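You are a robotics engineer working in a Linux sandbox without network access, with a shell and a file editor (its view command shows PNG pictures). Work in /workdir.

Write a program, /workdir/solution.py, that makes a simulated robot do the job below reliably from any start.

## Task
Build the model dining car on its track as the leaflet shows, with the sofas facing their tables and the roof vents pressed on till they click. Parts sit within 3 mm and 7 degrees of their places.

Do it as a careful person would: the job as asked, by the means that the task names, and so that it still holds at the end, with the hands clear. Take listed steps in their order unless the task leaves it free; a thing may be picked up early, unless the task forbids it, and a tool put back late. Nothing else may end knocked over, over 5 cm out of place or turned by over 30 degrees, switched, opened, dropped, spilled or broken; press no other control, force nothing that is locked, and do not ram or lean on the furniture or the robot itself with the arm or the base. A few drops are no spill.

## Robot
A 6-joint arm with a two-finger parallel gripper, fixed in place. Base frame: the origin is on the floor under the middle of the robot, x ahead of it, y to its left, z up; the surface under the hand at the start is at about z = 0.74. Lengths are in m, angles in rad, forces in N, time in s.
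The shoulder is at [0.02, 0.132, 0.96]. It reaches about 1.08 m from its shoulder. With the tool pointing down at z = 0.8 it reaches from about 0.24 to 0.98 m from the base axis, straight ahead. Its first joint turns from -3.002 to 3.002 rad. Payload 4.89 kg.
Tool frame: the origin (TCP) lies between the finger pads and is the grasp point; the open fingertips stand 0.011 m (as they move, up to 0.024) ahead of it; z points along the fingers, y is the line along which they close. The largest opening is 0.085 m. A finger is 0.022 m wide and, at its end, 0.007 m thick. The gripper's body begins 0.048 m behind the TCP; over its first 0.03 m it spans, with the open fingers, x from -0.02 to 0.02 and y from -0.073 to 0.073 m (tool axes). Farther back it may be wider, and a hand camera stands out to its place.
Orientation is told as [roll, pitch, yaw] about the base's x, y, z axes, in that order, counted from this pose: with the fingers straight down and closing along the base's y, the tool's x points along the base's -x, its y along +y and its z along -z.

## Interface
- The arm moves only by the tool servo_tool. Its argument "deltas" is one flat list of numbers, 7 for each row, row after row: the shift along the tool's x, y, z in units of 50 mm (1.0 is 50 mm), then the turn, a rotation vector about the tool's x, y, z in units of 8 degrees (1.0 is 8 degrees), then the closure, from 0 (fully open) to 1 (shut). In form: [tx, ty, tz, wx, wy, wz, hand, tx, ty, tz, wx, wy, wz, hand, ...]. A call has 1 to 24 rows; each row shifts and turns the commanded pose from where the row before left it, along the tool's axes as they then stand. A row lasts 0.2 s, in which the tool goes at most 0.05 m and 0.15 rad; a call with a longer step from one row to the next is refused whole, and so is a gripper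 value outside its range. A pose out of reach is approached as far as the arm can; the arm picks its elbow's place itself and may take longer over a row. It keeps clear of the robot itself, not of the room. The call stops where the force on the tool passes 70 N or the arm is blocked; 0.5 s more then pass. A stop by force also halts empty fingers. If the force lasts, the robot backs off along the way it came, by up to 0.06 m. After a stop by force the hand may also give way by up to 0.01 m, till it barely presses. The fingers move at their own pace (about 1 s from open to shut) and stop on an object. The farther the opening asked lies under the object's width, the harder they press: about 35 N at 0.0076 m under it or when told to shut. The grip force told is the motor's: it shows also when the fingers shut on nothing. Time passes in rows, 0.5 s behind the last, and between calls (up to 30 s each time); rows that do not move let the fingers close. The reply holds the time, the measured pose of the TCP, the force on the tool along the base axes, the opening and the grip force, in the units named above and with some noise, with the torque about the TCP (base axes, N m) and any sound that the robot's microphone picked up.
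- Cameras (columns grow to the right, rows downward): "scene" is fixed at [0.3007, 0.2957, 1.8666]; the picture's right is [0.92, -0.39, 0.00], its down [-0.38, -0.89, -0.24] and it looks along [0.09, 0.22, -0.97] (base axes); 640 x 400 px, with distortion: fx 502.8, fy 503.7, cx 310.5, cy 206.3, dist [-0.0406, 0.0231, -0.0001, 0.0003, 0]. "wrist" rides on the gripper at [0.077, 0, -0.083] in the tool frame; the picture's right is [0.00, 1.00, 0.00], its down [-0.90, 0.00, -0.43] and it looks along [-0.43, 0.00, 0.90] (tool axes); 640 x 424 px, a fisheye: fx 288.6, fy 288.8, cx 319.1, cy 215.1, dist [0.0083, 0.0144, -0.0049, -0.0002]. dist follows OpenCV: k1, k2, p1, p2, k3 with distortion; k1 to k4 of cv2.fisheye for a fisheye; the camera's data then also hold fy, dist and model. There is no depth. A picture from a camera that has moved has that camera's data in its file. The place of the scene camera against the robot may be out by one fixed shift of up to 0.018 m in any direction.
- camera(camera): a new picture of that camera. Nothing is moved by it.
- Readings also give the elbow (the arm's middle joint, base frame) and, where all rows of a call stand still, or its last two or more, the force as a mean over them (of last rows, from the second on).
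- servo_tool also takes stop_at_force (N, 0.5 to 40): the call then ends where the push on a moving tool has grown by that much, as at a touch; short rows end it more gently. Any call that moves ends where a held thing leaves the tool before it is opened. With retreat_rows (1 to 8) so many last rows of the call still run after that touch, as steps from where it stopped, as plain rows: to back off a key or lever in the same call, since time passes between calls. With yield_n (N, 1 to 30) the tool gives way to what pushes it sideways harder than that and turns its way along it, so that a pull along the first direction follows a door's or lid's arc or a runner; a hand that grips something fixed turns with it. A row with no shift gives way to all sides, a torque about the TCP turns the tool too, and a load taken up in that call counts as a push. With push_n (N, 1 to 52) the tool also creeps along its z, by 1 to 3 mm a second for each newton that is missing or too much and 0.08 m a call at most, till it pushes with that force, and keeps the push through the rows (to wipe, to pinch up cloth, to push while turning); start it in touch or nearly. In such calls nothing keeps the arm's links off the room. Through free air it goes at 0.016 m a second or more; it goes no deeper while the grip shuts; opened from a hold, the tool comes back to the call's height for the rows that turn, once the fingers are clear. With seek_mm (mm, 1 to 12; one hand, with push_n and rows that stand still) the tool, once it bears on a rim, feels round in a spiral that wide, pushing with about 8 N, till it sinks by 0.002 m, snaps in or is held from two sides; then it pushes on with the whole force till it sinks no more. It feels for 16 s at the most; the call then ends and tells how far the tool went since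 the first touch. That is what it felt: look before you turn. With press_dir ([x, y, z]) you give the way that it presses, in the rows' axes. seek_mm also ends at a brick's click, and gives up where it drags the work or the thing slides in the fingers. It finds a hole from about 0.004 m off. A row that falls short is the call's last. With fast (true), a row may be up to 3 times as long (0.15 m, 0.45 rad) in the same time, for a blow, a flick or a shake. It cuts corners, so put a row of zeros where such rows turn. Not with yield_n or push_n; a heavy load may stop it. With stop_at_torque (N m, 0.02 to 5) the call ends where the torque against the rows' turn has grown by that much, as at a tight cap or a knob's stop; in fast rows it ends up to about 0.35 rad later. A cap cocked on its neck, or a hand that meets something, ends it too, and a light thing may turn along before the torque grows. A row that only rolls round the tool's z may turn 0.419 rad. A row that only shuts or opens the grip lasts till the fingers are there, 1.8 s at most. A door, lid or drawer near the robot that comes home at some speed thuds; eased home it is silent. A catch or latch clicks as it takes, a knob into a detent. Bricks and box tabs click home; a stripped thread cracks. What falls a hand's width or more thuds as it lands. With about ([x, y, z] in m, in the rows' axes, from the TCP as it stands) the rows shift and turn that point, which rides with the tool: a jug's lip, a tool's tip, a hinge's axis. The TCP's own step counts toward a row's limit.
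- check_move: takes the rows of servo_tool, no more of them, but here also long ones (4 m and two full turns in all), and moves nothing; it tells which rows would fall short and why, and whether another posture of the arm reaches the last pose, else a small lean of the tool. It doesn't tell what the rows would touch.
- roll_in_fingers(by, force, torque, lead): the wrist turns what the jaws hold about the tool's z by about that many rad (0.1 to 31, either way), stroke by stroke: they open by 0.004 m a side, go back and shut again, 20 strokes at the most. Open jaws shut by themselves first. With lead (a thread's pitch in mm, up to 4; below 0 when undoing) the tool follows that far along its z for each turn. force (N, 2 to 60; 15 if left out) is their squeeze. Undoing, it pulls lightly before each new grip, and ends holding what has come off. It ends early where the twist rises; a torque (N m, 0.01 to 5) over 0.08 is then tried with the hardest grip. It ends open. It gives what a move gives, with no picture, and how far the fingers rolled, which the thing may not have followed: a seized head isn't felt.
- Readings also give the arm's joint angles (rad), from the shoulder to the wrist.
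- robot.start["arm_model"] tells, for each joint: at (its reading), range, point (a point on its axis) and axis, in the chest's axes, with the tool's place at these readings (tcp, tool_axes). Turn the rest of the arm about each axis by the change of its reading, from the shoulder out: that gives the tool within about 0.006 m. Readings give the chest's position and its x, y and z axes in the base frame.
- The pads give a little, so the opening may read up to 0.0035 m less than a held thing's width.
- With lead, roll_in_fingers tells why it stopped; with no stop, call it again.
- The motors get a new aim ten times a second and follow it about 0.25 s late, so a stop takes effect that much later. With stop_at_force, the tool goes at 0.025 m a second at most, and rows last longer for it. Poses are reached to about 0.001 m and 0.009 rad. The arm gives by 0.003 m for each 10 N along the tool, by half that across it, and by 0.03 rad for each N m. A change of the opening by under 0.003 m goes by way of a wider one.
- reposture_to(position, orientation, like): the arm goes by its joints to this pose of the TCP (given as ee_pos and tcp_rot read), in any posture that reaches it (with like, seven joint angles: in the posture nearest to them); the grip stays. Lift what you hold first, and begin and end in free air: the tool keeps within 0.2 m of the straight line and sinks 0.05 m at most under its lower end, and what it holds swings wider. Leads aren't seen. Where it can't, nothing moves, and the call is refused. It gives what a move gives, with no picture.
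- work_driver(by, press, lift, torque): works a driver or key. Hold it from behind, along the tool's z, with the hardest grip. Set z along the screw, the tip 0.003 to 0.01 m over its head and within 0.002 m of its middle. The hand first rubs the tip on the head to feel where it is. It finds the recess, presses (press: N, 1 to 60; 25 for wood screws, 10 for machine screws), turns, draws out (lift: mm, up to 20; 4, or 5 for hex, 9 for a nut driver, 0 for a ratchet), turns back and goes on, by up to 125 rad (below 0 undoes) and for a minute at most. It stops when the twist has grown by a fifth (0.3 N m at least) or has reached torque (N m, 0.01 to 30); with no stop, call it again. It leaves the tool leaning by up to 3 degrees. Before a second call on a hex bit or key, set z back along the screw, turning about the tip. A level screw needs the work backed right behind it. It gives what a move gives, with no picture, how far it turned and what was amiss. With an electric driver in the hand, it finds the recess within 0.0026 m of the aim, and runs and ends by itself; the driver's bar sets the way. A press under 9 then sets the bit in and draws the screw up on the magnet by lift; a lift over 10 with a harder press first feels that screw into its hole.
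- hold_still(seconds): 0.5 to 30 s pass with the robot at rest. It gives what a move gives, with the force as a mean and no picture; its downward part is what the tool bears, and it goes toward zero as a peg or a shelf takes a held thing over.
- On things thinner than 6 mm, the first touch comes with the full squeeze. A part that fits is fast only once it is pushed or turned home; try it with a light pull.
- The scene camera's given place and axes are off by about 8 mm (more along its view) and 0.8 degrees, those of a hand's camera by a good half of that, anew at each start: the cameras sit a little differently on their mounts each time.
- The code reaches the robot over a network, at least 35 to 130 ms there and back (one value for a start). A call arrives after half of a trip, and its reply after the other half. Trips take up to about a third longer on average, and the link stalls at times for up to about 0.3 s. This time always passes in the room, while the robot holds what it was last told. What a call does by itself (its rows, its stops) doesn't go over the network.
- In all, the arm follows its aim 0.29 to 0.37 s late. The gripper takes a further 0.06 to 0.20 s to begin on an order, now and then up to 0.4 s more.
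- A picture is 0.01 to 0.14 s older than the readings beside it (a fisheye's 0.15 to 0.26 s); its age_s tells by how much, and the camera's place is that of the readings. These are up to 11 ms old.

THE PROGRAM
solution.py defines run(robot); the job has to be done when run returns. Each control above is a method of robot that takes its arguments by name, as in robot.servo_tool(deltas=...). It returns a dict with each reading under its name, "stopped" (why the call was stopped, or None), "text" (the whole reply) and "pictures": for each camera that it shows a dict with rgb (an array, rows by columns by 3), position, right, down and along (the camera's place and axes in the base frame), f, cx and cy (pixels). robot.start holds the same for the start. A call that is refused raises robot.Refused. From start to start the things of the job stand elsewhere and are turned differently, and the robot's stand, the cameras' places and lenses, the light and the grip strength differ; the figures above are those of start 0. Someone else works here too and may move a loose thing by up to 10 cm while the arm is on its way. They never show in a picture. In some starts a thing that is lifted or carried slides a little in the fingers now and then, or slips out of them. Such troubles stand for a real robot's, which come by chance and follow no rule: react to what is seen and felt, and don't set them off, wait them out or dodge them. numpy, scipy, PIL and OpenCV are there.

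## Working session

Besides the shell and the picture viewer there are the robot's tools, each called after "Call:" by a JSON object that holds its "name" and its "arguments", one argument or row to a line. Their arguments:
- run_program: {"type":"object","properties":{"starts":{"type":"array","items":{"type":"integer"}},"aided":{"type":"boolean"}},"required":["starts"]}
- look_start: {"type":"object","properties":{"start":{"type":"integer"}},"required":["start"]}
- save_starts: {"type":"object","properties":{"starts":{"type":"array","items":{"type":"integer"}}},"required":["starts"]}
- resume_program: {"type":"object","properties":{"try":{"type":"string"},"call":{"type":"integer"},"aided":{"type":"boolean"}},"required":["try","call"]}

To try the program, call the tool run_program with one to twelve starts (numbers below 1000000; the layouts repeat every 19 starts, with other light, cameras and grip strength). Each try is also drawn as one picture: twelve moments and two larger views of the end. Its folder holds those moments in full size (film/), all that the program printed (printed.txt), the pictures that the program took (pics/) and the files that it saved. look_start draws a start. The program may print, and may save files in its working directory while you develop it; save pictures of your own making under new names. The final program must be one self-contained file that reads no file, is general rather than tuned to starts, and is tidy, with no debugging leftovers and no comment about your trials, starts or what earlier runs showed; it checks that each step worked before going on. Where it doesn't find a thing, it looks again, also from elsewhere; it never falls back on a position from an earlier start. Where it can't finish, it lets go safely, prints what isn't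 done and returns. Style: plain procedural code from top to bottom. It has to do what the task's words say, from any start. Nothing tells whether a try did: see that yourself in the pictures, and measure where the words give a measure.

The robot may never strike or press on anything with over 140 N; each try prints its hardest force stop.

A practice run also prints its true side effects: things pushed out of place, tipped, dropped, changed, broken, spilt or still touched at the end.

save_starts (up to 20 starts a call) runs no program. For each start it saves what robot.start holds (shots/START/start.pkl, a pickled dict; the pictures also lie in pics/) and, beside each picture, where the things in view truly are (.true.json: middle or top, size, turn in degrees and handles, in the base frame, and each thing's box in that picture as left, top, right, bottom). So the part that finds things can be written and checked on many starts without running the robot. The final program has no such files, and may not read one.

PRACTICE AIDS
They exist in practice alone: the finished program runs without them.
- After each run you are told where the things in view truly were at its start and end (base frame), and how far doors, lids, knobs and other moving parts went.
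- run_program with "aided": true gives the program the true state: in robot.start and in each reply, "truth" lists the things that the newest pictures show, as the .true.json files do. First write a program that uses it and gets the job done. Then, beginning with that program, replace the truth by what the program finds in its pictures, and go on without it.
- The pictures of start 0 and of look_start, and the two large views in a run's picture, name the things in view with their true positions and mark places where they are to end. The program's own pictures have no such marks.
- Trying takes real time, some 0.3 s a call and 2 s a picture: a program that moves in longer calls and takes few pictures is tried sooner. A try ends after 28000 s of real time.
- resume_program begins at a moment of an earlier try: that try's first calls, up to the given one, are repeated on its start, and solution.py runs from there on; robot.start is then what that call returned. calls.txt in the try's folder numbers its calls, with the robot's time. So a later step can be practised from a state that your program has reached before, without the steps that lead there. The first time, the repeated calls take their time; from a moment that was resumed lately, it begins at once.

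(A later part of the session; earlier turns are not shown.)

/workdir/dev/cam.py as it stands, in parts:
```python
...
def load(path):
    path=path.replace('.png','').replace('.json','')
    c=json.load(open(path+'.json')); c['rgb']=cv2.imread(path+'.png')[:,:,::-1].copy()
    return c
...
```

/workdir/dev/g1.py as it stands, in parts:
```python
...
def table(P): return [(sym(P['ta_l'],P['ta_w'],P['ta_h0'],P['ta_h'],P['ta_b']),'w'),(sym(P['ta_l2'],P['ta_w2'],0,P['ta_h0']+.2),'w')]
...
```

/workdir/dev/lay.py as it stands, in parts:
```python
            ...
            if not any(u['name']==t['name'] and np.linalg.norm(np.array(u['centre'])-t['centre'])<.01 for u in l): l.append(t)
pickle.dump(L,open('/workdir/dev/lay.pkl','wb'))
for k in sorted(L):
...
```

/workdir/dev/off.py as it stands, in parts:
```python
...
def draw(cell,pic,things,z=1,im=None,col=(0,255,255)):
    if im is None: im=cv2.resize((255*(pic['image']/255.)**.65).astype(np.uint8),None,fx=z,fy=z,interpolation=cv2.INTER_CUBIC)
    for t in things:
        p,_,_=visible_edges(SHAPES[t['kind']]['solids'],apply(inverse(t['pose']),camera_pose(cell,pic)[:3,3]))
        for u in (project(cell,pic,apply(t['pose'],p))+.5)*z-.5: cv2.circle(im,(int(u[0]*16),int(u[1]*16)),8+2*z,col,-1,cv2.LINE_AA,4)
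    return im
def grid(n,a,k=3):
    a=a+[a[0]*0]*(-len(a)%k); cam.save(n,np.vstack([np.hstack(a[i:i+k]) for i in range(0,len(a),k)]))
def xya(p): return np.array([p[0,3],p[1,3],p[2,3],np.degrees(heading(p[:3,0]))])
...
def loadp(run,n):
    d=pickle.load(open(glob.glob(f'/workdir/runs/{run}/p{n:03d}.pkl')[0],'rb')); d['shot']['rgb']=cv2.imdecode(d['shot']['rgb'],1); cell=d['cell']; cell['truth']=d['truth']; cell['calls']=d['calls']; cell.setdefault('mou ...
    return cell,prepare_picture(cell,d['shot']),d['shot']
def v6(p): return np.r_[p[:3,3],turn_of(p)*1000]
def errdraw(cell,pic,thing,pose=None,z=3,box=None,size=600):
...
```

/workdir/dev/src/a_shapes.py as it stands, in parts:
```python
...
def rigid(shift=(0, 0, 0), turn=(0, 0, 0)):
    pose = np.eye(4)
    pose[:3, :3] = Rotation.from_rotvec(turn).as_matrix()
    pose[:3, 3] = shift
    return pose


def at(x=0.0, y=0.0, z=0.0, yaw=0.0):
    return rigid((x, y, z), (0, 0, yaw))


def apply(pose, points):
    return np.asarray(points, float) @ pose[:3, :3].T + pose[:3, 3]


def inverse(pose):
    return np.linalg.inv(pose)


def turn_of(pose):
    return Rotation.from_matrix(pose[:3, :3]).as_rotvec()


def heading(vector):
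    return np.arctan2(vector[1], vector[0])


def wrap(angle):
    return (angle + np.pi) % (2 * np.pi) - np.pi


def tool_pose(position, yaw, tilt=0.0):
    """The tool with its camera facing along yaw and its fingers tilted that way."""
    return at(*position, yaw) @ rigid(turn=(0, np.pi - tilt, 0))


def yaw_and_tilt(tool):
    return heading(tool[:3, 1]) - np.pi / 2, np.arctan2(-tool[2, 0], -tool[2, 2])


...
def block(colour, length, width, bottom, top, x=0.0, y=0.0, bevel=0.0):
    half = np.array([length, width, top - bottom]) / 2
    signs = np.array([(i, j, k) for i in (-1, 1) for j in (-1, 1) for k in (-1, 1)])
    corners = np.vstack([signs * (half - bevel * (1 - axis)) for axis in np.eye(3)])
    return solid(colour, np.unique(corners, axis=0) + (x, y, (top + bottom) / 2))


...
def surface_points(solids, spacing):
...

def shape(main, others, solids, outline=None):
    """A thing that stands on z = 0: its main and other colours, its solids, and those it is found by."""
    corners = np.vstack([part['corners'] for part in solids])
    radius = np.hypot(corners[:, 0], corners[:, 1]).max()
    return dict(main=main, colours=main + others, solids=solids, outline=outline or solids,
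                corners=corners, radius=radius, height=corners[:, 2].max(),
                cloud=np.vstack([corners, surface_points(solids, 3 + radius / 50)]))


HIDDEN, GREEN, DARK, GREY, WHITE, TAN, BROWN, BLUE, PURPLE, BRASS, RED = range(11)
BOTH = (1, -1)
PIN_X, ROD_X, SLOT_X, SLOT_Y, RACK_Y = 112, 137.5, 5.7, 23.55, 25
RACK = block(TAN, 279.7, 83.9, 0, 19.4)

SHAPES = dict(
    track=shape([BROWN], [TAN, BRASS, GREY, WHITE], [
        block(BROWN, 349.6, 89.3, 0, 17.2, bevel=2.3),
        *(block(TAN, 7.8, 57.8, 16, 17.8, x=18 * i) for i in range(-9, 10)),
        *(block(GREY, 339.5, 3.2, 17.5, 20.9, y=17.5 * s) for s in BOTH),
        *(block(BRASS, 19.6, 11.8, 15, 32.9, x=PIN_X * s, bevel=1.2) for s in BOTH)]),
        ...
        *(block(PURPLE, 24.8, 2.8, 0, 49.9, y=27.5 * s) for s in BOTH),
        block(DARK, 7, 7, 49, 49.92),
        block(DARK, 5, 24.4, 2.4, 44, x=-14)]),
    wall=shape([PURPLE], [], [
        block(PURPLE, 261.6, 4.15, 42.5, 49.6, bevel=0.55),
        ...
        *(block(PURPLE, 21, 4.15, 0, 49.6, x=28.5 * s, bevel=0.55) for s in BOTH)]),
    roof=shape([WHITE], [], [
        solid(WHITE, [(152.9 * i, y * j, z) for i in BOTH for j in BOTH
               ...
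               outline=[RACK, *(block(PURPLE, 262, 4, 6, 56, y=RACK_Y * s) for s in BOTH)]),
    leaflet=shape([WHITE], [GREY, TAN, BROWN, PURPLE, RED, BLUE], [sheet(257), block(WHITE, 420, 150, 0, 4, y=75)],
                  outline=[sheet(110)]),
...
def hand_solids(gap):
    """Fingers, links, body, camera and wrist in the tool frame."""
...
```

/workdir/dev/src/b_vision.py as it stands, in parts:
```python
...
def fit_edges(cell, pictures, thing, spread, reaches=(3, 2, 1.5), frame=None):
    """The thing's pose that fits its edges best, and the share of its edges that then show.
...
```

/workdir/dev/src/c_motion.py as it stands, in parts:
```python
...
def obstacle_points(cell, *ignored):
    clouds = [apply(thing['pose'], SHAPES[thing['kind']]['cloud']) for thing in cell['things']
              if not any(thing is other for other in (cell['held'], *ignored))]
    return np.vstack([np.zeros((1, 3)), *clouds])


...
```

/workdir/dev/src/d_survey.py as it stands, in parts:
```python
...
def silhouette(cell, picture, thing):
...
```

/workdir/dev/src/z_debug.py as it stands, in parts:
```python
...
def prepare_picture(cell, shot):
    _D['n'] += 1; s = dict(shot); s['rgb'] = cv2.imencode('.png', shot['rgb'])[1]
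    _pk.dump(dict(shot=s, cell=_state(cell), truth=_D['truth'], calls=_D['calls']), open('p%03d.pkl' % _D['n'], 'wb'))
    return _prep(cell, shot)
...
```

```bash
cd /workdir/runs; for r in 015_start* 016_start*; do awk -v r=$r '/===== step/{k=$6} /in hand/{print r,k,$0}' $r/log.txt; done | python -c "
import sys,re
for l in sys.stdin:
    m=re.findall(r'\[([^\]]*)\]',l)
    d=[float(x) for x in m[1].split()]
    t=[float(x) for x in m[3].split()] if len(m)>3 else [0,0,0]
    w=l.split()
    tz=t[2]-(2.7 if w[1]=='bogie' else 0)
    if abs(d[2])>1 or abs(tz)>1.8: print(w[0],w[1],w[6],w[7],'est',d,'true',t,l.split('tilt')[-1].strip())
"
```

```text
015_start1 bogie p015 True est [0.49, 0.07, 0.0, 0.01, -0.48, -1.37] true [0.26, 0.29, -0.8] 015_start1 bogie [64 114s] in hand p015 True [ 0.49  0.07  0.    0.01 -0.48 -1.37] free [ 0.46  0.11  0.13 -0.51 -4.04 -4.17] 0.72 gap 46.4 F [ 0.26  0.29 -0.8 ] M [0.01, -0.01, -0.04]
015_start1 bogie p016 True est [0.07, 0.04, 0.0, 0.01, -0.17, -0.9] true [0.0, 0.19, -0.71] 015_start1 bogie [69 121s] in hand p016 True [ 0.07  0.04  0.    0.01 -0.17 -0.9 ] free [ 0.02  0.06  0.09 -0.29 -1.34 -2.53] 0.69 gap 46.4 F [ 0.    0.19 -0.71] M [-0.01, 0.01, 0.02]
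015_start1 bogie p017 True est [-0.07, 0.01, 0.0, -0.0, -0.54, -0.67] true [-0.06, 0.1, -0.4] 015_start1 bogie [76 131s] in hand p017 True [-0.07  0.01  0.   -0.   -0.54 -0.67] free [-0.11  0.01  0.12 -0.75 -3.72 -1.82] 0.68 gap 46.4 F [-0.06  0.1  -0.4 ] M [0.0, 0.0, -0.01]
015_start1 bogie p022 True est [-0.88, 0.09, 0.0, 0.05, -0.13, -0.23] true [-0.05, 0.29, -0.11] 015_start1 bogie [106 177s] in hand p022 True [-0.88  0.09  0.    0.05 -0.13 -0.23] free [-0.98  0.14  0.2   3.31 -1.95 -0.52] 0.77 gap 46.1 F [-0.05  0.29 -0.11] M [0.0, -0.01, 0.0]
015_start2 bogie p015 True est [-0.03, 0.18, 0.01, -0.02, -0.22, -0.91] true [0.13, 0.48, -0.81] 015_start2 bogie [48 94s] in hand p015 True [-0.03  0.18  0.01 -0.02 -0.22 -0.91] free [-0.19  0.22  0.34 -0.96 -4.03 -3.1 ] 0.79 gap 45.9 F [ 0.13  0.48 -0.81] M [-0.01, 0.03, 0.02]
015_start2 bogie p020 True est [-0.64, 0.24, 0.0, -0.08, 0.19, 0.51] true [0.1, 0.26, -0.56] 015_start2 bogie [73 141s] in hand p020 True [-0.64  0.24  0.   -0.08  0.19  0.51] free [-0.68  0.24  0.05 -0.83  1.79  0.75] 0.74 gap 45.8 F [ 0.1   0.26 -0.56] M [-0.03, -0.03, 0.01]
015_start4 bogie p015 True est [0.19, 0.05, 0.01, 0.02, 0.0, -0.72] true [0.43, 0.11, -0.63] 015_start4 bogie [51 99s] in hand p015 True [ 0.19  0.05  0.01  0.02  0.   -0.72] free [ 0.09  0.08  0.18  1.   -1.94 -2.27] 0.68 gap 45.8 F [ 0.43  0.11 -0.63] M [-0.03, -0.03, 0.01]
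015_start4 bogie p020 True est [-0.16, 0.02, 0.01, 0.04, 0.07, -0.27] true [0.0, 0.0, -0.81] 015_start4 bogie [76 144s] in hand p020 True [-0.16  0.02  0.01  0.04  0.07 -0.27] free [-0.38  0.03  0.5   3.24  1.06 -0.04] 0.76 gap 46.0 F [ 0.    0.   -0.81] M [0.0, -0.02, -0.01]
016_start10 sofa p048 True est [0.51, -0.0, 2.92, 0.0, 8.81, -0.02] true [-0.39, 0.39, 0.22] 0
016_start10 wall p081 True est [-0.08, 0.51, 8.84, -0.23, -9.02, 1.15] true [-3.52, 0.34, -6.85] 11
016_start10 wall p082 True est [0.19, 0.11, -0.0, -0.03, -0.25, -1.36] true [-2.86, -0.4, -15.46] 11
016_start10 wall p083 True est [0.11, 0.03, -0.0, 0.0, -0.24, -0.37] true [-3.61, 0.03, -15.39] 11
016_start10 wall p084 True est [-0.02, 0.04, -0.0, -0.01, -0.16, -0.4] true [-3.32, 0.14, -15.78] 11
016_start10 wall p085 True est [0.05, 0.03, -0.0, 0.0, -0.18, -0.07] true [-3.14, -0.13, -15.86] 11
016_start13 table p035 True est [-0.1, 0.11, 2.38, 0.0, 2.61, -0.23] true [-0.49, -0.19, 0.28] 1
016_start13 sofa p050 True est [-0.16, 0.01, 6.25, 0.0, -0.93, -0.07] true [0.6, 0.01, 3.81] 1
016_start13 sofa p051 True est [-0.01, -0.02, 0.0, 0.03, -0.01, -0.08] true [0.44, 0.11, -2.12] 1
016_start13 end p066 True est [-0.31, 0.31, 2.81, 0.23, -14.44, -2.07] true [-0.41, 0.15, 2.36] 1
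016_start13 vent p096 True est [-0.13, 0.12, 0.0, -0.06, -0.02, 0.0] true [-457.31, -71.14, 136.15] 0
016_start3 sofa p050 True est [0.16, -0.03, 2.68, 0.01, 2.77, -0.02] true [-1.06, 0.24, 0.78] 0
016_start6 sofa p049 True est [-0.21, 0.08, 3.2, 0.01, -1.55, -0.15] true [-0.29, 0.77, 3.95] 1
016_start6 sofa p064 True est [-0.35, 0.1, 3.75, -0.01, -2.6, -0.12] true [-0.48, -0.28, 3.91] 0
016_start9 sofa p048 True est [0.35, -0.02, 3.97, 0.08, 7.25, -0.33] true [0.02, -0.64, 0.02] 0
016_start9 wall p088 True est [0.71, 0.05, 6.04, 0.58, 16.7, -4.08] true [1.64, 0.19, 0.47] 0
016_start9 wall p089 True est [-2.33, -0.13, 0.0, 0.96, -0.81, 5.24] true [-1.79, 0.13, -12.81] 11
016_start9 wall p090 True est [-0.67, -0.01, 0.0, 0.89, -0.53, 0.91] true [0.49, -0.06, -12.91] 11
016_start9 wall p091 True est [-0.08, 0.01, 0.0, 0.81, -0.55, 0.28] true [0.39, -0.11, -12.91] 11
016_start9 wall p092 True est [-0.24, -0.29, 8.56, 0.12, -10.57, 1.31] true [0.85, 0.61, -12.61] 11
016_start9 wall p093 True est [-0.73, -0.06, 0.0, -0.21, -0.43, 0.4] true [1.56, 0.72, -21.17] 10
```

```bash
cd /workdir; cat > /tmp/w2.py <<'E'
exec(open('/workdir/dev/off.py').read())
ims=[]
for run,n in (('016_start10',80),('016_start10',81),('016_start10',75),('016_start10',76)):
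    cell,pic,shot=loadp(run,n)
    ts=[t for t in cell['things'] if t['kind']=='end']
    print([xya(t['pose']) for t in ts],[ (x['centre'],x['yaw'],x['tilt']) for x in cell['truth'] if x['name']=='carriage end'])
    ims.append(draw(cell,pic,[],z=1))
grid('/tmp/a.png',ims[:4],2)
E
python /tmp/w2.py
```

```text
[array([302.58, 495.65, 793.44, -45.01]), array([496.79, 301.04, 793.44, 134.72])] [([0.301, 0.497, 0.818], 135.0, 0), ([0.498, 0.299, 0.818], -46.0, 0)]
[array([302.58, 495.65, 793.44, -45.01]), array([496.64, 300.9 , 793.44, 134.8 ])] [([0.3, 0.499, 0.818], 133.0, 0), ([0.497, 0.301, 0.818], -46.0, 0)]
[array([302.56, 495.72, 793.44, -45.04]), array([496.77, 301.42, 793.44, 134.62])] [([0.301, 0.497, 0.818], 135.0, 0), ([0.498, 0.299, 0.818], -46.0, 0)]
[array([302.58, 495.65, 793.44, -45.01]), array([496.77, 301.42, 793.44, 134.62])] [([0.301, 0.497, 0.818], 135.0, 0), ([0.498, 0.299, 0.818], -46.0, 0)]
```

View /tmp/a.png

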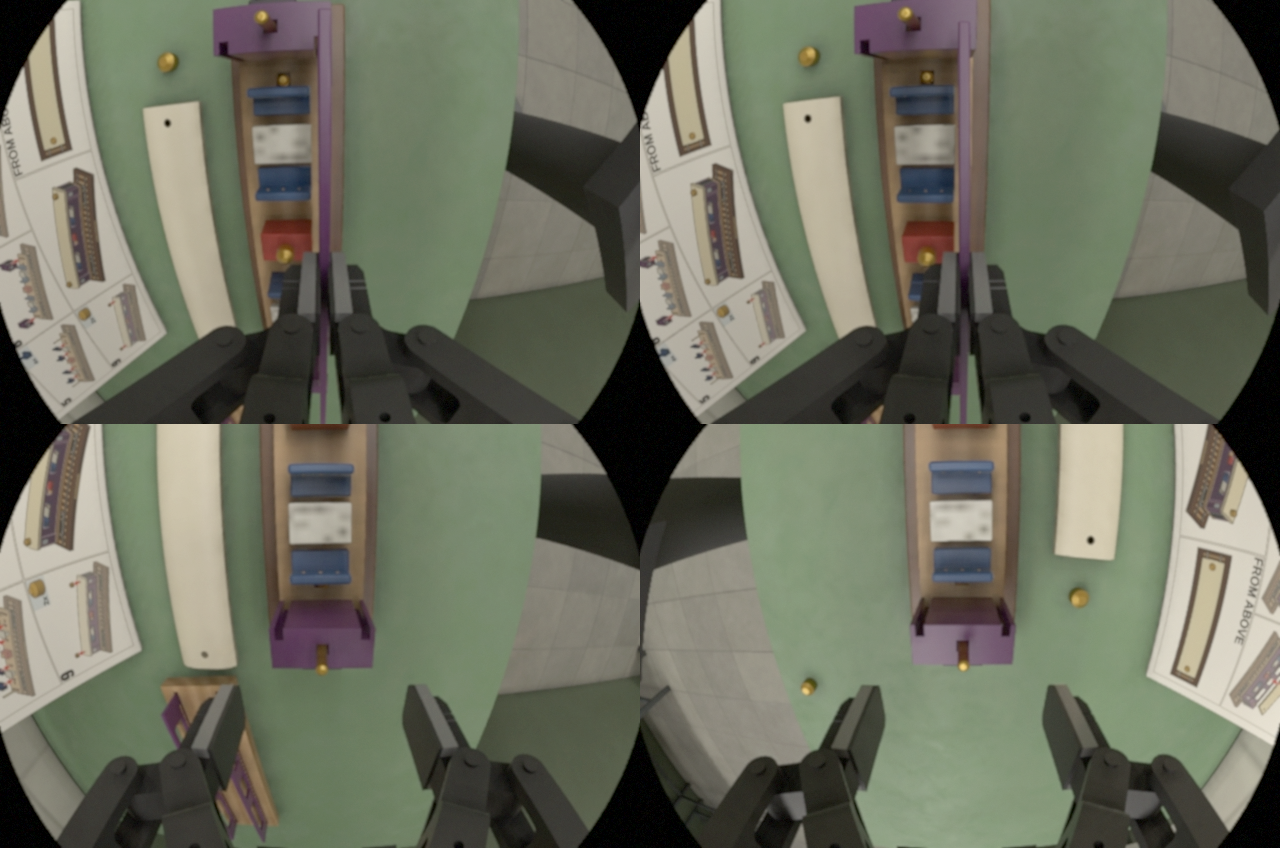

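```bash
cd /workdir; cat > /tmp/w3.py <<'E'
exec(open('/workdir/dev/off.py').read())
ims=[]
for run,n in (('016_start10',47),('016_start10',48),('016_start9',48),('016_start13',50),('016_start6',49),('016_start13',35)):
    cell,pic,shot=loadp(run,n)
    h=cell['held']; h['pose']=pic['tool']@h['in hand']
    ims.append(errdraw(cell,pic,h,z=None,size=420))
    out=[]
    for slide in (0,1.5,3,5,7):
        h['pose']=pic['tool']@at(z=slide)@h['in hand']
        spread = (0.5, 0.2, 1.5, 0.001, 0.01, 0.002) if slide else (1, 0.2, 0.05, 0.001, 0.002, 0.002)
        pose,q=fit_edges(cell,[pic],h,spread,(3,2,1.5),pic['tool'])
        out.append((v6(inverse(pic['tool'])@pose@inverse(h['in hand']))[[0,2]],round(q,2)))
    print(run,n,*[f'{a} {b}' for a,b in out])
grid('/tmp/a.png',ims,3)
E
python /tmp/w3.py
```

```text
016_start10 47 [ 0.2 -0. ] 0.58 [0.03 0.14] 0.58 [0.05 3.65] 0.38 [-0.12  3.91] 0.37 [-0.08  6.51] 0.13
016_start10 48 [ 0.01 -0.  ] 0.4 [-0.09  0.1 ] 0.41 [0.51 2.92] 0.54 [0.08 5.79] 0.34 [-0.12  6.26] 0.44
016_start9 48 [ 0.96 -0.  ] 0.65 [0.47 0.45] 0.67 [0.37 3.91] 0.73 [0.35 3.97] 0.76 [0.14 6.23] 0.55
016_start13 50 [1.93 0.01] 0.52 [-0.02  3.11] 0.66 [-0.16  3.24] 0.71 [0.01 6.08] 0.71 [-0.16  6.25] 0.75
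016_start6 49 [-0.01  0.  ] 0.22 [-0.08  3.06] 0.72 [-0.21  3.2 ] 0.73 [-0.01  6.45] 0.64 [-0.21  6.66] 0.68
016_start13 35 [-0.11  0.  ] 0.52 [-0.3   0.13] 0.54 [-0.1   2.38] 0.67 [0.32 6.13] 0.29 [0.08 6.64] 0.33
```

View /tmp/a.png

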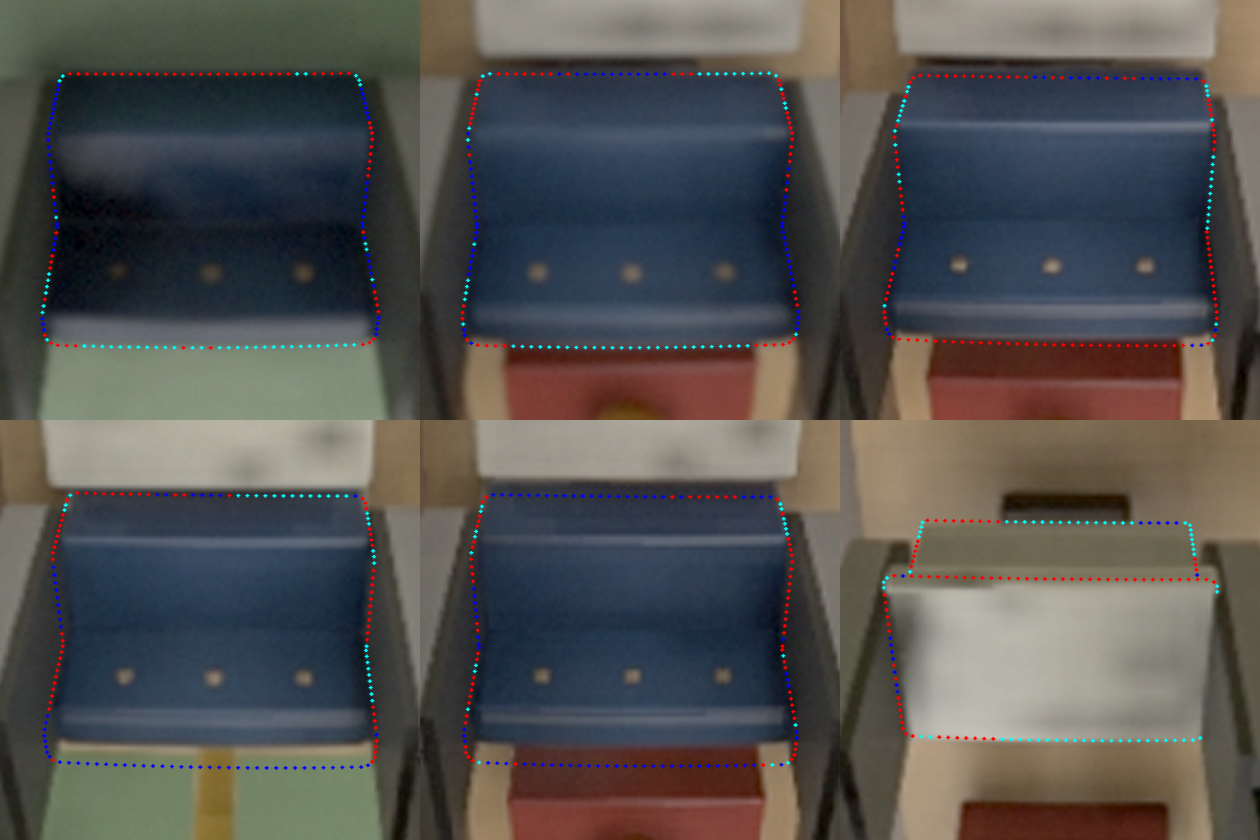

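```bash
cd /workdir; cat > /tmp/w4.py <<'E'
exec(open('/workdir/dev/off.py').read())
import re
def agreement(cell,picture,thing):
    inside=silhouette(cell,picture,thing)
    ring=cv2.dilate(inside.astype(np.uint8),np.ones((15,15)))>0
    own=np.isin(picture['labels'],SHAPES[thing['kind']]['colours']); seen=picture['labels']!=HIDDEN
    return (own&inside).sum()/((seen&inside).sum()+(own&ring&~inside).sum()+1)
cases=[]
for run in sorted(glob.glob('/workdir/runs/016_*')):
    run=run.split('/')[-1]
    for l in open(f'/workdir/runs/{run}/log.txt'):
        m=re.search(r'in hand p(\d+).*TRUE d \[([^\]]*)\]',l)
        if m: cases.append((run,int(m[1]),[float(x) for x in m[2].split()]))
res={}
for run,n,t in cases:
    cell,pic,shot=loadp(run,n); h=cell['held']
    if h['kind'] in('wall',): continue
    a=[]
    S=np.arange(-2,9,1.)
    for s in S:
        h['pose']=pic['tool']@at(z=s)@h['in hand']; a.append(agreement(cell,pic,h))
    tz=t[2]-(2.7 if h['kind']=='bogie' else 0)
    res.setdefault(h['kind'],[]).append((run,n,round(tz,1),S[np.argmax(a)],round(max(a),2),round(a[2],2),round(a[6],2)))
for k,v in res.items():
    print(k,len(v),'err',np.array([x[3]-x[2] for x in v if abs(x[2])<20]).round(0).astype(int).tolist(),'max',np.percentile([x[4] for x in v],[0,10,50]))
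    for x in v:
        if abs(x[2])>1.8 or abs(x[3])>1.5: print('    ',x)
E
python /tmp/w4.py
```

```text
bogie 25 err [0, 0, 0, -1, 0, -1, 0, 0, 0, 0, -3, 0, 0, 1, 0, 1, -1, 0, 0, 0, 0, 1, 0, 1, -2] max [0.93 0.93 0.95]
     ('016_start15', 21, 0.7, np.float64(-2.0), np.float64(0.93), np.float64(0.92), np.float64(0.87))
floor 11 err [-2, -2, -2, -2, -1, -2, -2, -1, -2, -2, -3] max [0.97 0.99 0.99]
     ('016_start11', 33, 0.3, np.float64(-2.0), np.float64(0.99), np.float64(0.98), np.float64(0.95))
     ('016_start12', 24, 0.1, np.float64(-2.0), np.float64(0.99), np.float64(0.98), np.float64(0.95))
     ('016_start13', 25, 0.2, np.float64(-2.0), np.float64(0.99), np.float64(0.98), np.float64(0.95))
     ('016_start3', 27, 0.5, np.float64(-2.0), np.float64(0.99), np.float64(0.98), np.float64(0.95))
     ('016_start5', 24, 0.1, np.float64(-2.0), np.float64(0.99), np.float64(0.98), np.float64(0.95))
     ('016_start6', 28, -0.1, np.float64(-2.0), np.float64(0.99), np.float64(0.98), np.float64(0.95))
     ('016_start7', 25, 0.1, np.float64(-2.0), np.float64(0.99), np.float64(0.98), np.float64(0.94))
     ('016_start9', 25, 0.8, np.float64(-2.0), np.float64(0.99), np.float64(0.98), np.float64(0.94))
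counter 12 err [1, 1, 0, 0, 0, -1, 0, 1, 0, 0, 0, 0] max [0.9  0.9  0.91]
table 17 err [0, -2, -2, 0, -1, 1, -2, -1, -1, -2, 0, 0, -2, 0, -1, 1, -1] max [0.69 0.72 0.94]
     ('016_start3', 42, 0.4, np.float64(-2.0), np.float64(0.72), np.float64(0.7), np.float64(0.56))
sofa 32 err [1, 0, 1, 0, -1, 1, 0, 0, 0, 0, 0, 0, 0, 0, -1, 0, 1, 0, 1, 0, 0, 1, -2, 0, 1, 1, 1, 2, 1, 1, 0, 1] max [0.22 0.29 0.71]
     ('016_start13', 50, 3.8, np.float64(4.0), np.float64(0.9), np.float64(0.86), np.float64(0.9))
     ('016_start13', 51, -2.1, np.float64(-2.0), np.float64(0.91), np.float64(0.83), np.float64(0.74))
     ('016_start6', 49, 4.0, np.float64(4.0), np.float64(0.93), np.float64(0.88), np.float64(0.93))
     ('016_start6', 64, 3.9, np.float64(2.0), np.float64(0.24), np.float64(0.23), np.float64(0.22))
     ('016_start9', 48, 0.0, np.float64(2.0), np.float64(0.96), np.float64(0.93), np.float64(0.89))
     ('016_start9', 53, 0.9, np.float64(2.0), np.float64(0.74), np.float64(0.73), np.float64(0.69))
end 15 err [0, 0, -1, -1, 0, -1, 0, -1, -1, -1, -1, -1, 0, -1, -1] max [0.95 0.95 0.97]
     ('016_start13', 66, 2.4, np.float64(2.0), np.float64(0.95), np.float64(0.93), np.float64(0.93))
roof 2 err [0, -1] max [0.92 0.92 0.92]
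vent 2 err [-1] max [0.88 0.88 0.89]
     ('016_start13', 96, 136.2, np.float64(0.0), np.float64(0.88), np.float64(0.88), np.float64(0.74))
```

```bash
cd /workdir; python - <<'E'
import pickle,numpy as np
np.set_printoptions(precision=3,suppress=True,linewidth=200)
for s in (0,5,12,27):
    d=pickle.load(open(f'shots/{s}/start.pkl','rb'))
    if s==0: print(d.keys()); print(d['arm_model'])
    print(s,d['chest position'],d['ee_pos'],d['tcp_rot'],d['joint angles'],d['elbow'])
E
grep -h check_move runs/016_start{5,12,15}/log.txt | cut -c1-170 | sed 's/^\[[^]]*\]//' | sed 's/[0-9]\+/N/g' | sort | uniq -c | sort -rn | head; grep -B1 -A12 "step 9\|step 8" runs/016_start12/log.txt | cut -c1-220 | tail -22; cat runs/016_start12/printed.txt
```

```text
dict_keys(['stopped', 'text', 'clock', 'ee_pos', 'tcp_rot', 'wrist_force', 'moment', 'finger_gap', 'grasp_force', 'joint angles', 'elbow', 'chest position', 'chest axes', 'pictures', 'arm_model'])
{'at': [0.29409, -0.14888, 0.0, 1.95145, 1.80275, 1.5708, 0.29409], 'range': [[-2.96706, 2.96706], [-1.65806, 1.95477], [0.0, 0.0], [0.03491, 2.86234], [-1.15192, 4.76475], [-2.96706, 2.96706], [-3.05433, 3.05433]], 'point': [[0.06, 0.0, 0.0], [0.02, 0.1321, 0.0], [0.02, 0.1321, 0.0], [-0.0024, -0.0116, 0.4203], [0.3628, 0.099, 0.3302], [0.3259, 0.2206, 0.3302], [0.4217, 0.2496, 0.2303]], 'axis': [[0.0, 0.0, 1.0], [-0.2899, 0.9571, 0.0], [0.0, 0.0, 0.0], [-0.2899, 0.9571, 0.0], [0.2899, -0.9571, 0.0], [-0.9571, -0.2899, -0.0001], [0.0001, 0.0, -1.0]], 'slides': [False, False, False, False, False, False, False], 'tcp': [0.4217, 0.2496, 0.0882], 'tool_axes': [[-1.0, 0.0, -0.0001], [0.0, 1.0, 0.0], [0.0001, 0.0, -1.0]]}
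0 [0.0001, 0.0001, 0.96] [0.4217, 0.2496, 1.0483] [0.0, 0.0, 0.0] [0.295, -0.148, 0.0, 1.951, 1.803, 1.571, 0.295] [-0.0028, -0.0119, 1.3806]
5 [0.0, -0.0001, 0.96] [0.3257, 0.3144, 1.0166] [0.0, 0.0, 0.0] [0.538, -0.201, 0.0, 2.077, 1.876, 1.571, 0.538] [-0.0174, -0.0372, 1.3756]
12 [-0.0001, -0.0001, 0.96] [0.5196, 0.133, 1.0807] [0.0, 0.0, 0.0] [-0.002, -0.066, 0.0, 1.792, 1.728, 1.571, -0.002] [0.0325, 0.0086, 1.3837]
27 [-0.0001, -0.0001, 0.9599] [0.2209, 0.5539, 1.0064] [0.0, 0.0, 0.0] [1.054, 0.213, 0.0, 1.686, 1.901, 1.571, 1.054] [0.0987, 0.0846, 1.3757]
     61  check_move  row N (row N: joint N at its end (N is at the shoulder); short by N.N m and N.N rad; no 
     17  check_move  row N, N (row N: joint N at its end (N is at the shoulder); short by N.N m and N.N rad; 
     10  check_move  row N (row N: joint N at its end (N is at the shoulder); short by N.N m and N.N rad; no c
      7  check_move  row N, N, N, N (row N: joint N at its end (N is at the shoulder); short by N.N m and N.N 
      5  check_move  row N, N, N, N (row N: joint N at its end (N is at the shoulder); short by N.N m and N.N
      5  check_move  row N, N, N (row N: joint N at its end (N is at the shoulder); short by N.N m and N.N ra
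      3  check_move  row N (row N: joint N at its end (N is at the shoulder); short by N.N m and N.N rad; no cl
      1  check_move  row N, N, N (row N: joint N at its end (N is at the shoulder); short by N.N m and N.N rad
Not finished: the arm could not get to where it had to go. Not in place: table, table, sofa, sofa, sofa, sofa, end, end, wall, wall, roof, vent, vent
```

```bash
cd /workdir; tail -n 40 runs/016_start6/log.txt | grep -a "DROP\|LIES" | cut -c1-400; cat > /tmp/w5.py <<'E'
exec(open('/workdir/dev/off.py').read())
ims=[]
for run in ('016_start6','016_start8'):
    ns=sorted(int(f[-7:-4]) for f in glob.glob(f'/workdir/runs/{run}/p*.pkl'))[-3:]
    print(run,ns)
    for n in ns:
        cell,pic,shot=loadp(run,n)
        im=draw(cell,pic,[],z=1)
        ims.append(cv2.resize(im[110:330,210:430],(420,420),interpolation=cv2.INTER_CUBIC) if run=='016_start6' else cv2.resize(im[:,108:532],(420,420)))
grid('/tmp/a.png',ims,3)
E
python /tmp/w5.py
```

```text
[384 682s] DROP end [606.22 120.53 888.35 -16.5 ] track [392.65 -53.42 147.9 ]
[393 696s] LIES {'name': 'carriage end', 'centre': [0.654, 0.162, 0.754], 'size': [0.029, 0.058, 0.05], 'yaw': -15.0, 'tilt': 90, 'foot_top_z': [0.74, 0.769]}
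016_start6 [76, 77, 78]
016_start8 [28, 29, 30]
```

View /tmp/a.png

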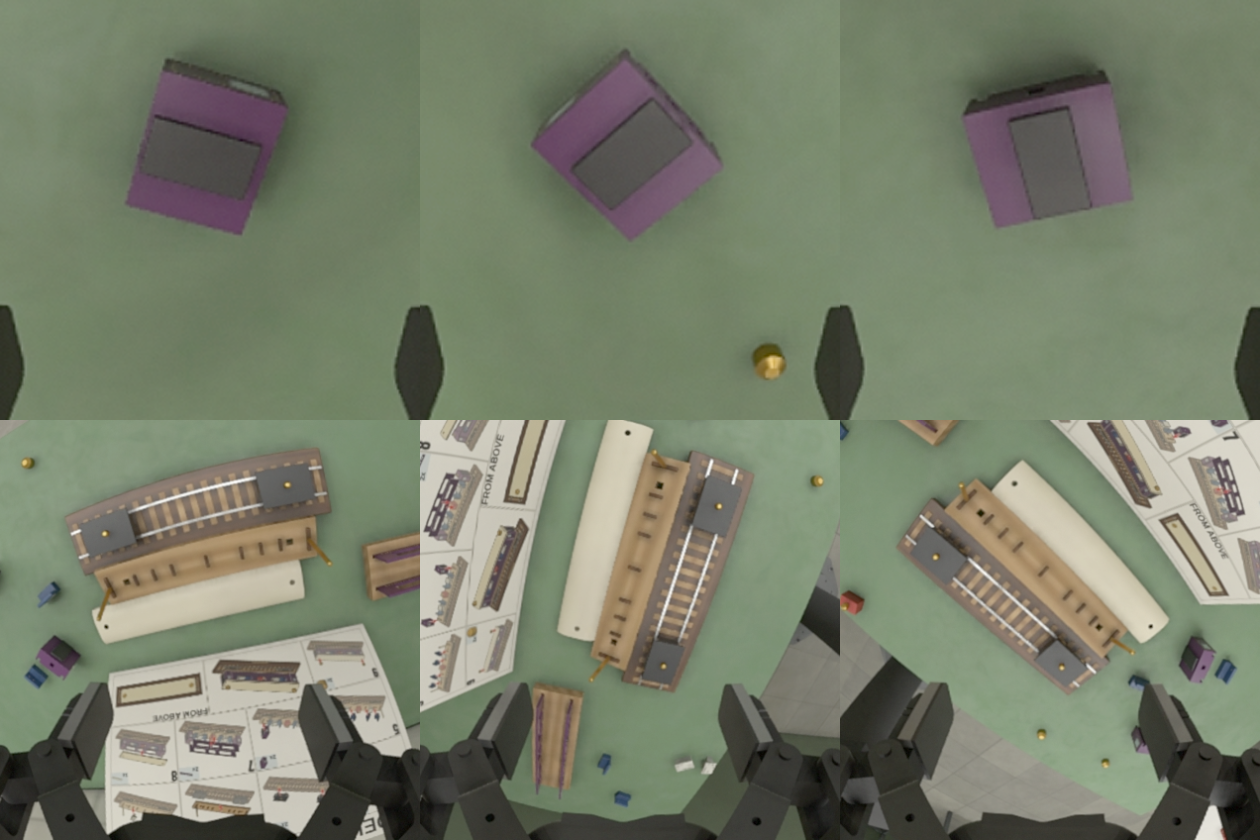

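```bash
cd /workdir; cat > /tmp/w6.py <<'E'
exec(open('/workdir/dev/off.py').read())
import re
R={}
for f in glob.glob('/workdir/runs/01[56]_*/log.txt'):
    for l in open(f):
        m=re.search(r'CHECK p(\d+) (\w+) vs seat \[([^\]]*)\] q ([\d.]+)',l)
        if m: R.setdefault(m[2],[]).append([*map(float,m[3].split()),float(m[4])])
for k,v in R.items():
    v=np.array(v); print(k,len(v),'mean',v.mean(0),'maxabs',abs(v[:,:3]).max(0),'q',np.sort(v[:,3])[:4])
L=pickle.load(open('/workdir/dev/lay.pkl','rb')); print(type(L), list(L.items())[0][1][:2] if isinstance(L,dict) and isinstance(list(L.values())[0],list) else str(L)[:400])
ims=[]
for run in ('016_start3','016_start7','016_start9','016_start12','016_start5','016_start15'):
    d=pickle.load(open(f'/workdir/runs/{run}/s02.pkl','rb')); cell=d['cell']
    x,y=np.meshgrid(np.arange(-800,800,4),np.arange(600,-500,-4)); P=apply(cell['track']['pose'],np.c_[x.ravel(),y.ravel(),0*x.ravel()])
    i=((P[:,:2]+1200)/10).astype(int).clip(0,239); im=np.repeat(cell['bare'][i[:,1],i[:,0]].reshape(x.shape)[...,None],3,2).astype(np.uint8)*np.uint8([0,130,0])
    q=apply(inverse(cell['track']['pose']),obstacle_points(cell)); u=((q[:,0]+800)/4).astype(int).clip(0,399); v=((600-q[:,1])/4).astype(int).clip(0,274); im[v,u]=255
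    ims.append(im)
grid('/tmp/a.png',ims,3)
E
python /tmp/w6.py
```

```text
bogie 30 mean [-0.08  0.01 -1.29  0.75] maxabs [0.87 1.03 5.89] q [0.67 0.67 0.67 0.68]
floor 13 mean [ 0.17 -0.29 -0.68  0.98] maxabs [1.02 0.92 6.07] q [0.96 0.97 0.98 0.98]
counter 13 mean [-0.11  0.14  0.9   0.97] maxabs [ 0.53  0.56 12.06] q [0.95 0.95 0.95 0.96]
table 21 mean [ 0.03 -0.06  2.5   0.81] maxabs [ 0.52  0.67 17.05] q [0.66 0.68 0.7  0.73]
sofa 33 mean [ 0.02 -0.09 -0.15  0.94] maxabs [ 0.68  0.54 13.07] q [0.77 0.78 0.79 0.83]
end 15 mean [-0.01  0.02 -0.57  0.78] maxabs [0.71 0.56 8.37] q [0.66 0.69 0.7  0.74]
wall 5 mean [-0.03  0.69  1.94  0.8 ] maxabs [0.88 1.05 4.87] q [0.71 0.73 0.76 0.89]
roof 2 mean [-0.12  0.08  1.51  1.  ] maxabs [0.27 0.8  4.8 ] q [1. 1.]
vent 4 mean [-0.03  0.07  4.72  1.  ] maxabs [ 0.31  0.35 18.18] q [1. 1. 1. 1.]
<class 'dict'> [{'name': 'bogie', 'centre': [0.188, 0.695, 0.755], 'size': [0.066, 0.046, 0.03], 'yaw': 7.0, 'tilt': 0, 'foot_top_z': [0.74, 0.77], 'box': [558, -4, 613, 65]}, {'name': 'bogie', 'centre': [0.856, 0.302, 0.755], 'size': [0.066, 0.046, 0.03], 'yaw': -71.0, 'tilt': 0, 'foot_top_z': [0.74, 0.77], 'box': [328, 342, 365, 367]}]
```

View /tmp/a.png

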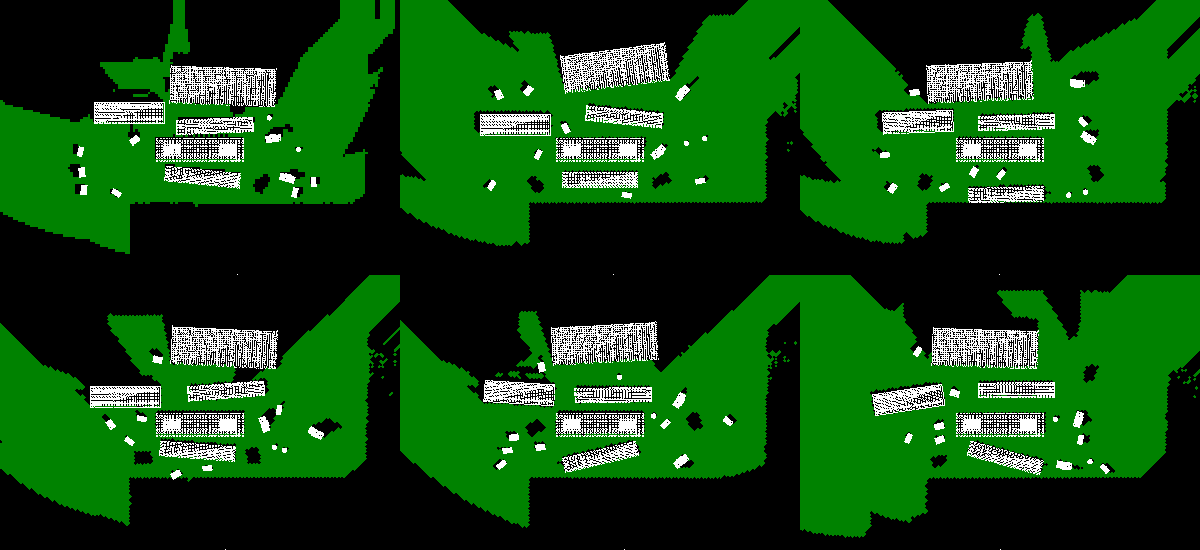

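```bash
cd /workdir/dev; cp -r src src_v1; cat > src/c_motion.py <<'E'
# ---------------------------------------------------------------- the arm's reach

ARM_AXIS, SHOULDER_HEIGHT, FULL_STRETCH = np.array([60.0, 0.0]), 960, 811


def wrist_joints(tool):
    """Where the wrist's three joints are, from the hand back, for this pose of the tool."""
    last = apply(tool, (0, 0, -242))
    outward = last[:2] - ARM_AXIS
    swing = heading(outward) - np.arcsin(min(134 / np.linalg.norm(outward), 1))
    aside = np.array([-np.sin(swing), np.cos(swing), 0])
    link = np.cross(aside, tool[:3, 2])
    middle = last + 100 * link / np.linalg.norm(link)
    return np.array([last, middle, middle - 134 * aside])


def stretch(tool):
    return np.linalg.norm(wrist_joints(tool)[2] - (*ARM_AXIS, SHOULDER_HEIGHT))


def last_joint(tool):
    last, middle, _ = wrist_joints(tool)
    return -heading((middle - last) @ tool[:3, :3])


def neutral_yaw(position):
    """The yaw at which the last joint stands about in the middle of its range."""
    return heading(position) - 0.2


def reachable(cell, tool):
    """Whether the arm gets there with its wrist well over the things on the table."""
    joints = wrist_joints(tool)
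    return (220 < stretch(tool) < FULL_STRETCH and abs(last_joint(tool)) < 2.85
            and joints[:, 2].min() > cell['table'] + 125 and np.hypot(*joints[0, :2]) > 290)


# ---------------------------------------------------------------- moving

class Mishap(Exception):
    """A step went wrong, and may be tried again."""


class Unfinished(Exception):
    """The job can't go on."""


def forget(cell, thing):
    cell['things'] = [other for other in cell['things'] if other is not thing]


def lose(cell, thing):
    """Note that the part has to be looked for afresh, however it lies, near where it last was."""
    forget(cell, thing)
    cell['lost'] = thing['pose']


def note_reading(cell, reply):
    tool = at(*np.array(reply['ee_pos']) * 1000 + cell['reading offset'])
    tool[:3, :3] = Rotation.from_euler('xyz', reply['tcp_rot']).as_matrix() @ np.diag([-1, 1, -1])
    cell.update(tool=tool, gap=reply['finger_gap'] * 1000, moment=np.array(reply['moment']),
                force=np.array(reply.get('mean force') or reply['wrist_force']))
    cell['sounds'] += str(reply.get('heard', ''))
    if held := cell['held']:
        held['pose'] = tool @ held['in hand']
        if cell['gap'] < 0.4 * held['gap']:
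            cell['held'] = None
            lose(cell, held)
            raise Mishap('it slipped out of the fingers')


def line(start, goal, step=40.0):
    """Poses from start to goal, turning the way that the last joint allows."""
    yaws = []
    for pose in (start, goal):
        about = neutral_yaw(pose[:3, 3]) - last_joint(pose)
        yaws.append(about + wrap(yaw_and_tilt(pose)[0] - about))
    spin, shift = yaws[1] - yaws[0], goal[:3, 3] - start[:3, 3]
    rest = turn_of(inverse(at(yaw=spin) @ start) @ goal)
    turn = abs(spin) + np.linalg.norm(rest)
    count = int(max(np.linalg.norm(shift) / step, turn / np.clip(step / 240, 0.04, 0.12))) + 1
    return [at(*start[:3, 3] + share * shift, share * spin) @ rigid(turn=turn_of(start)) @ rigid(turn=share * rest)
            for share in np.arange(1, count + 1) / count]


def follow(cell, poses, rest=2, **options):
    """Go through the poses and rest for some rows; False if the arm was stopped or fell short."""
    poses = poses + poses[-1:] * rest
    for first in range(0, len(poses), 24):
        leg = poses[first:first + 24]
        steps = [inverse(before) @ after for before, after in zip([cell['tool'], *leg], leg)]
        rows = [[*step[:3, 3] / 50, *turn_of(step) / np.radians(8), cell['closure']] for step in steps]
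        reply = cell['robot'].servo_tool(deltas=np.ravel(rows).tolist(), **options)
        note_reading(cell, reply)
        if 'left the tool' in str(reply['stopped']):
            note_reading(cell, cell['robot'].hold_still(seconds=1.5))
        lag = inverse(cell['tool']) @ leg[-1]
        if reply['stopped'] or np.linalg.norm(lag[:3, 3]) > 9 or np.linalg.norm(turn_of(lag)) > 0.028:
            return False
    return True


def move_to(cell, goal, step=40.0, **options):
    return follow(cell, line(cell['tool'], goal, step), **options)


def offset(pose, goal, span):
    """How far points up to span along the x axis are from their places: level and in height."""
    points = [(span * s, 0, 0) for s in BOTH]
    gaps = apply(pose, points) - apply(goal, points)
    return np.hypot(gaps[:, 0], gaps[:, 1]).max(), abs(gaps[:, 2]).max()


def settle(cell, goal, tolerance, span=30, tries=6):
    """Bring the tool to the goal; the arm's aim is coarse, so it may take several tries."""
    for done in range(tries):
        level, height = offset(cell['tool'], goal, span)
        if level < tolerance * (1 + done / 20) and height < max(tolerance, 0.8) + span / 150:
            break
        move_to(cell, goal)


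def set_opening(cell, gap):
    cell['closure'] = float(np.clip(1 - gap / 85.3, 0, 1))
    follow(cell, [cell['tool']], rest=0)


def obstacle_points(cell):
    clouds = [apply(thing['pose'], SHAPES[thing['kind']]['cloud'])
              for thing in cell['things'] if thing is not cell['held']]
    return np.vstack([np.zeros((1, 3)), *clouds])


def distance_to(solids, pose, points):
    """About the least distance from the points to the solids, up to 30 mm; negative inside."""
    local, least = apply(inverse(pose), points[np.hypot(*(points[:, :2] - pose[:2, 3]).T) < 300]), 30.0
    for part in solids:
        close = ((local > part['corners'].min(0) - 30) & (local < part['corners'].max(0) + 30)).all(1)
        if close.any():
            least = min(least, (local[close] @ part['planes'][:, :3].T + part['planes'][:, 3]).max(1).min())
    return least


def map_squares(points):
    return tuple(np.clip(points[:, :2] / 5 + 300, 0, 599).astype(int).T)


def safe_heights(cell):
    """For each 5 mm square of the table, the height above which the hand and its load may pass."""
    points = obstacle_points(cell)
    heights = np.full((600, 600), cell['table'] + 45, np.float32)
    np.maximum.at(heights, map_squares(points), points[:, 2])
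    return cv2.dilate(heights, cv2.getStructuringElement(cv2.MORPH_ELLIPSE, (7, 7))) + 13


def travel(cell, goal):
    """Go up, across and down to the goal, as low as is safely clear, and slowly with a part in hand."""
    held, heights = cell['held'], safe_heights(cell)
    step, body = (20 if held else 32), surface_points(hand_solids(cell['gap']), 12)
    if held:
        body = np.vstack([body, apply(held['in hand'], SHAPES[held['kind']]['cloud'])])
    across = np.array([cell['tool'], *line(cell['tool'], goal, step)])
    for _ in range(3):
        for pose in across:
            pose[:2, 3] *= 1 - max(stretch(pose) - FULL_STRETCH, 0) / np.hypot(*pose[:2, 3])
            points = apply(pose, body)
            pose[2, 3] += max((heights[map_squares(points)] - points[:, 2]).max(), 0)
        z = across[:, 2, 3]
        across[:, 2, 3] = np.minimum(np.maximum.accumulate(z), np.maximum.accumulate(z[::-1])[::-1])
    corners = [cell['tool'], *across, goal]
    way = [pose for start, end in zip(corners, corners[1:]) for pose in line(start, end, 1.45 * step)]
    if not follow(cell, way):
        raise Mishap('the arm did not get to where it had to go')
    settle(cell, goal, 1.5, tries=2)


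def photograph(cell):
    return prepare_picture(cell, cell['robot'].camera(camera='wrist')['pictures']['wrist'])


def look_from(cell, views):
    """Take a picture, with the hand open, from the first of the views that is free and in reach."""
    hand, points = hand_solids(85), obstacle_points(cell)
    for view in views:
        if reachable(cell, view) and distance_to(hand, view, points) > 12:
            travel(cell, view)
            if cell['closure'] > 0.01:
                set_opening(cell, 85)
            return photograph(cell)
    return None


def views_of(point, distance, yaws, tilts=(0.0, 0.35, 0.65)):
    return [tool_pose(point, yaw, tilt) @ at(z=-distance - back)
            for back in (0, 50, 120) for tilt in tilts for yaw in yaws]


E
python - <<'E'
import re
p='/workdir/dev/src/a_shapes.py'; s=open(p).read()
s=s.replace('''def shape(main, others, solids, outline=None):''','''def wall(y=0.0, z=0.0):
    """A window wall: its two rails, its end panels and the pillars between its windows."""
    pieces = [(261.6, 42.5, 49.6, 0), (261.6, 0, 20, 0),
              *((length, 0, 49.6, x * s) for length, x in ((25.6, 118), (21, 28.5)) for s in BOTH)]
    return [block(PURPLE, length, 4.15, z + bottom, z + top, x, y, 0.55) for length, bottom, top, x in pieces]


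def rack(*slots):
    """The rack with walls in these of its slots."""
    base = block(TAN, 279.7, 83.9, 0, 19.4)
    return shape([TAN, BROWN, PURPLE], [RED], [base, *(part for y in slots for part in wall(y, RACK_Z))],
                 outline=[base, *(block(PURPLE, 262, 4, RACK_Z, 56, y=y) for y in slots)])


def shape(main, others, solids, outline=None):''')
s=s.replace('''PIN_X, ROD_X, SLOT_X, SLOT_Y, RACK_Y = 112, 137.5, 5.7, 23.55, 25
RACK = block(TAN, 279.7, 83.9, 0, 19.4)
''','''PIN_X, ROD_X, SLOT_X, SLOT_Y, RACK_Y, RACK_Z = 112, 137.5, 5.7, 23.55, 25, 6
''')
a=s.index("    wall=shape("); b=s.index("    roof=shape(")
s=s[:a]+"    wall=shape([PURPLE], [], wall()),\n"+s[b:]
a=s.index("    rack=shape("); b=s.index("    leaflet=shape(")
s=s[:a]+"    rack=rack(RACK_Y, -RACK_Y), half_rack=rack(RACK_Y), empty_rack=rack(),\n"+s[b:]
s=s.replace('''        block(DARK, 7, 7, 49, 49.92),
''','''        block(DARK, 7, 7, 49, 49.92), block(DARK, 7, 35, -0.02, 1),
''')
open(p,'w').write(s)
E
cat > /tmp/t1.py <<'E'
exec(open('/workdir/dev/off.py').read())
import ast
n=0; E=[]
for run in ('016_start12','016_start5','016_start15'):
  for f in sorted(glob.glob(f'/workdir/runs/{run}/p*.pkl')):
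    c=pickle.load(open(f,'rb'))['cell']; q=c['reply']['joint angles']; t=c['tool']
    s=np.sqrt(425**2+392.1**2+2*425*392.1*np.cos(q[3]))
    E.append((stretch(t)-s,last_joint(t)-q[6],s))
E=np.array(E); print(E.min(0),E.max(0))
t0=time.time(); b=surface_points(hand_solids(40),12); print(len(b),time.time()-t0)
E
python /tmp/t1.py
```

```text
[ -0.8   -0.   397.64] [  1.51   0.   817.03]
1186 0.05486559867858887
```

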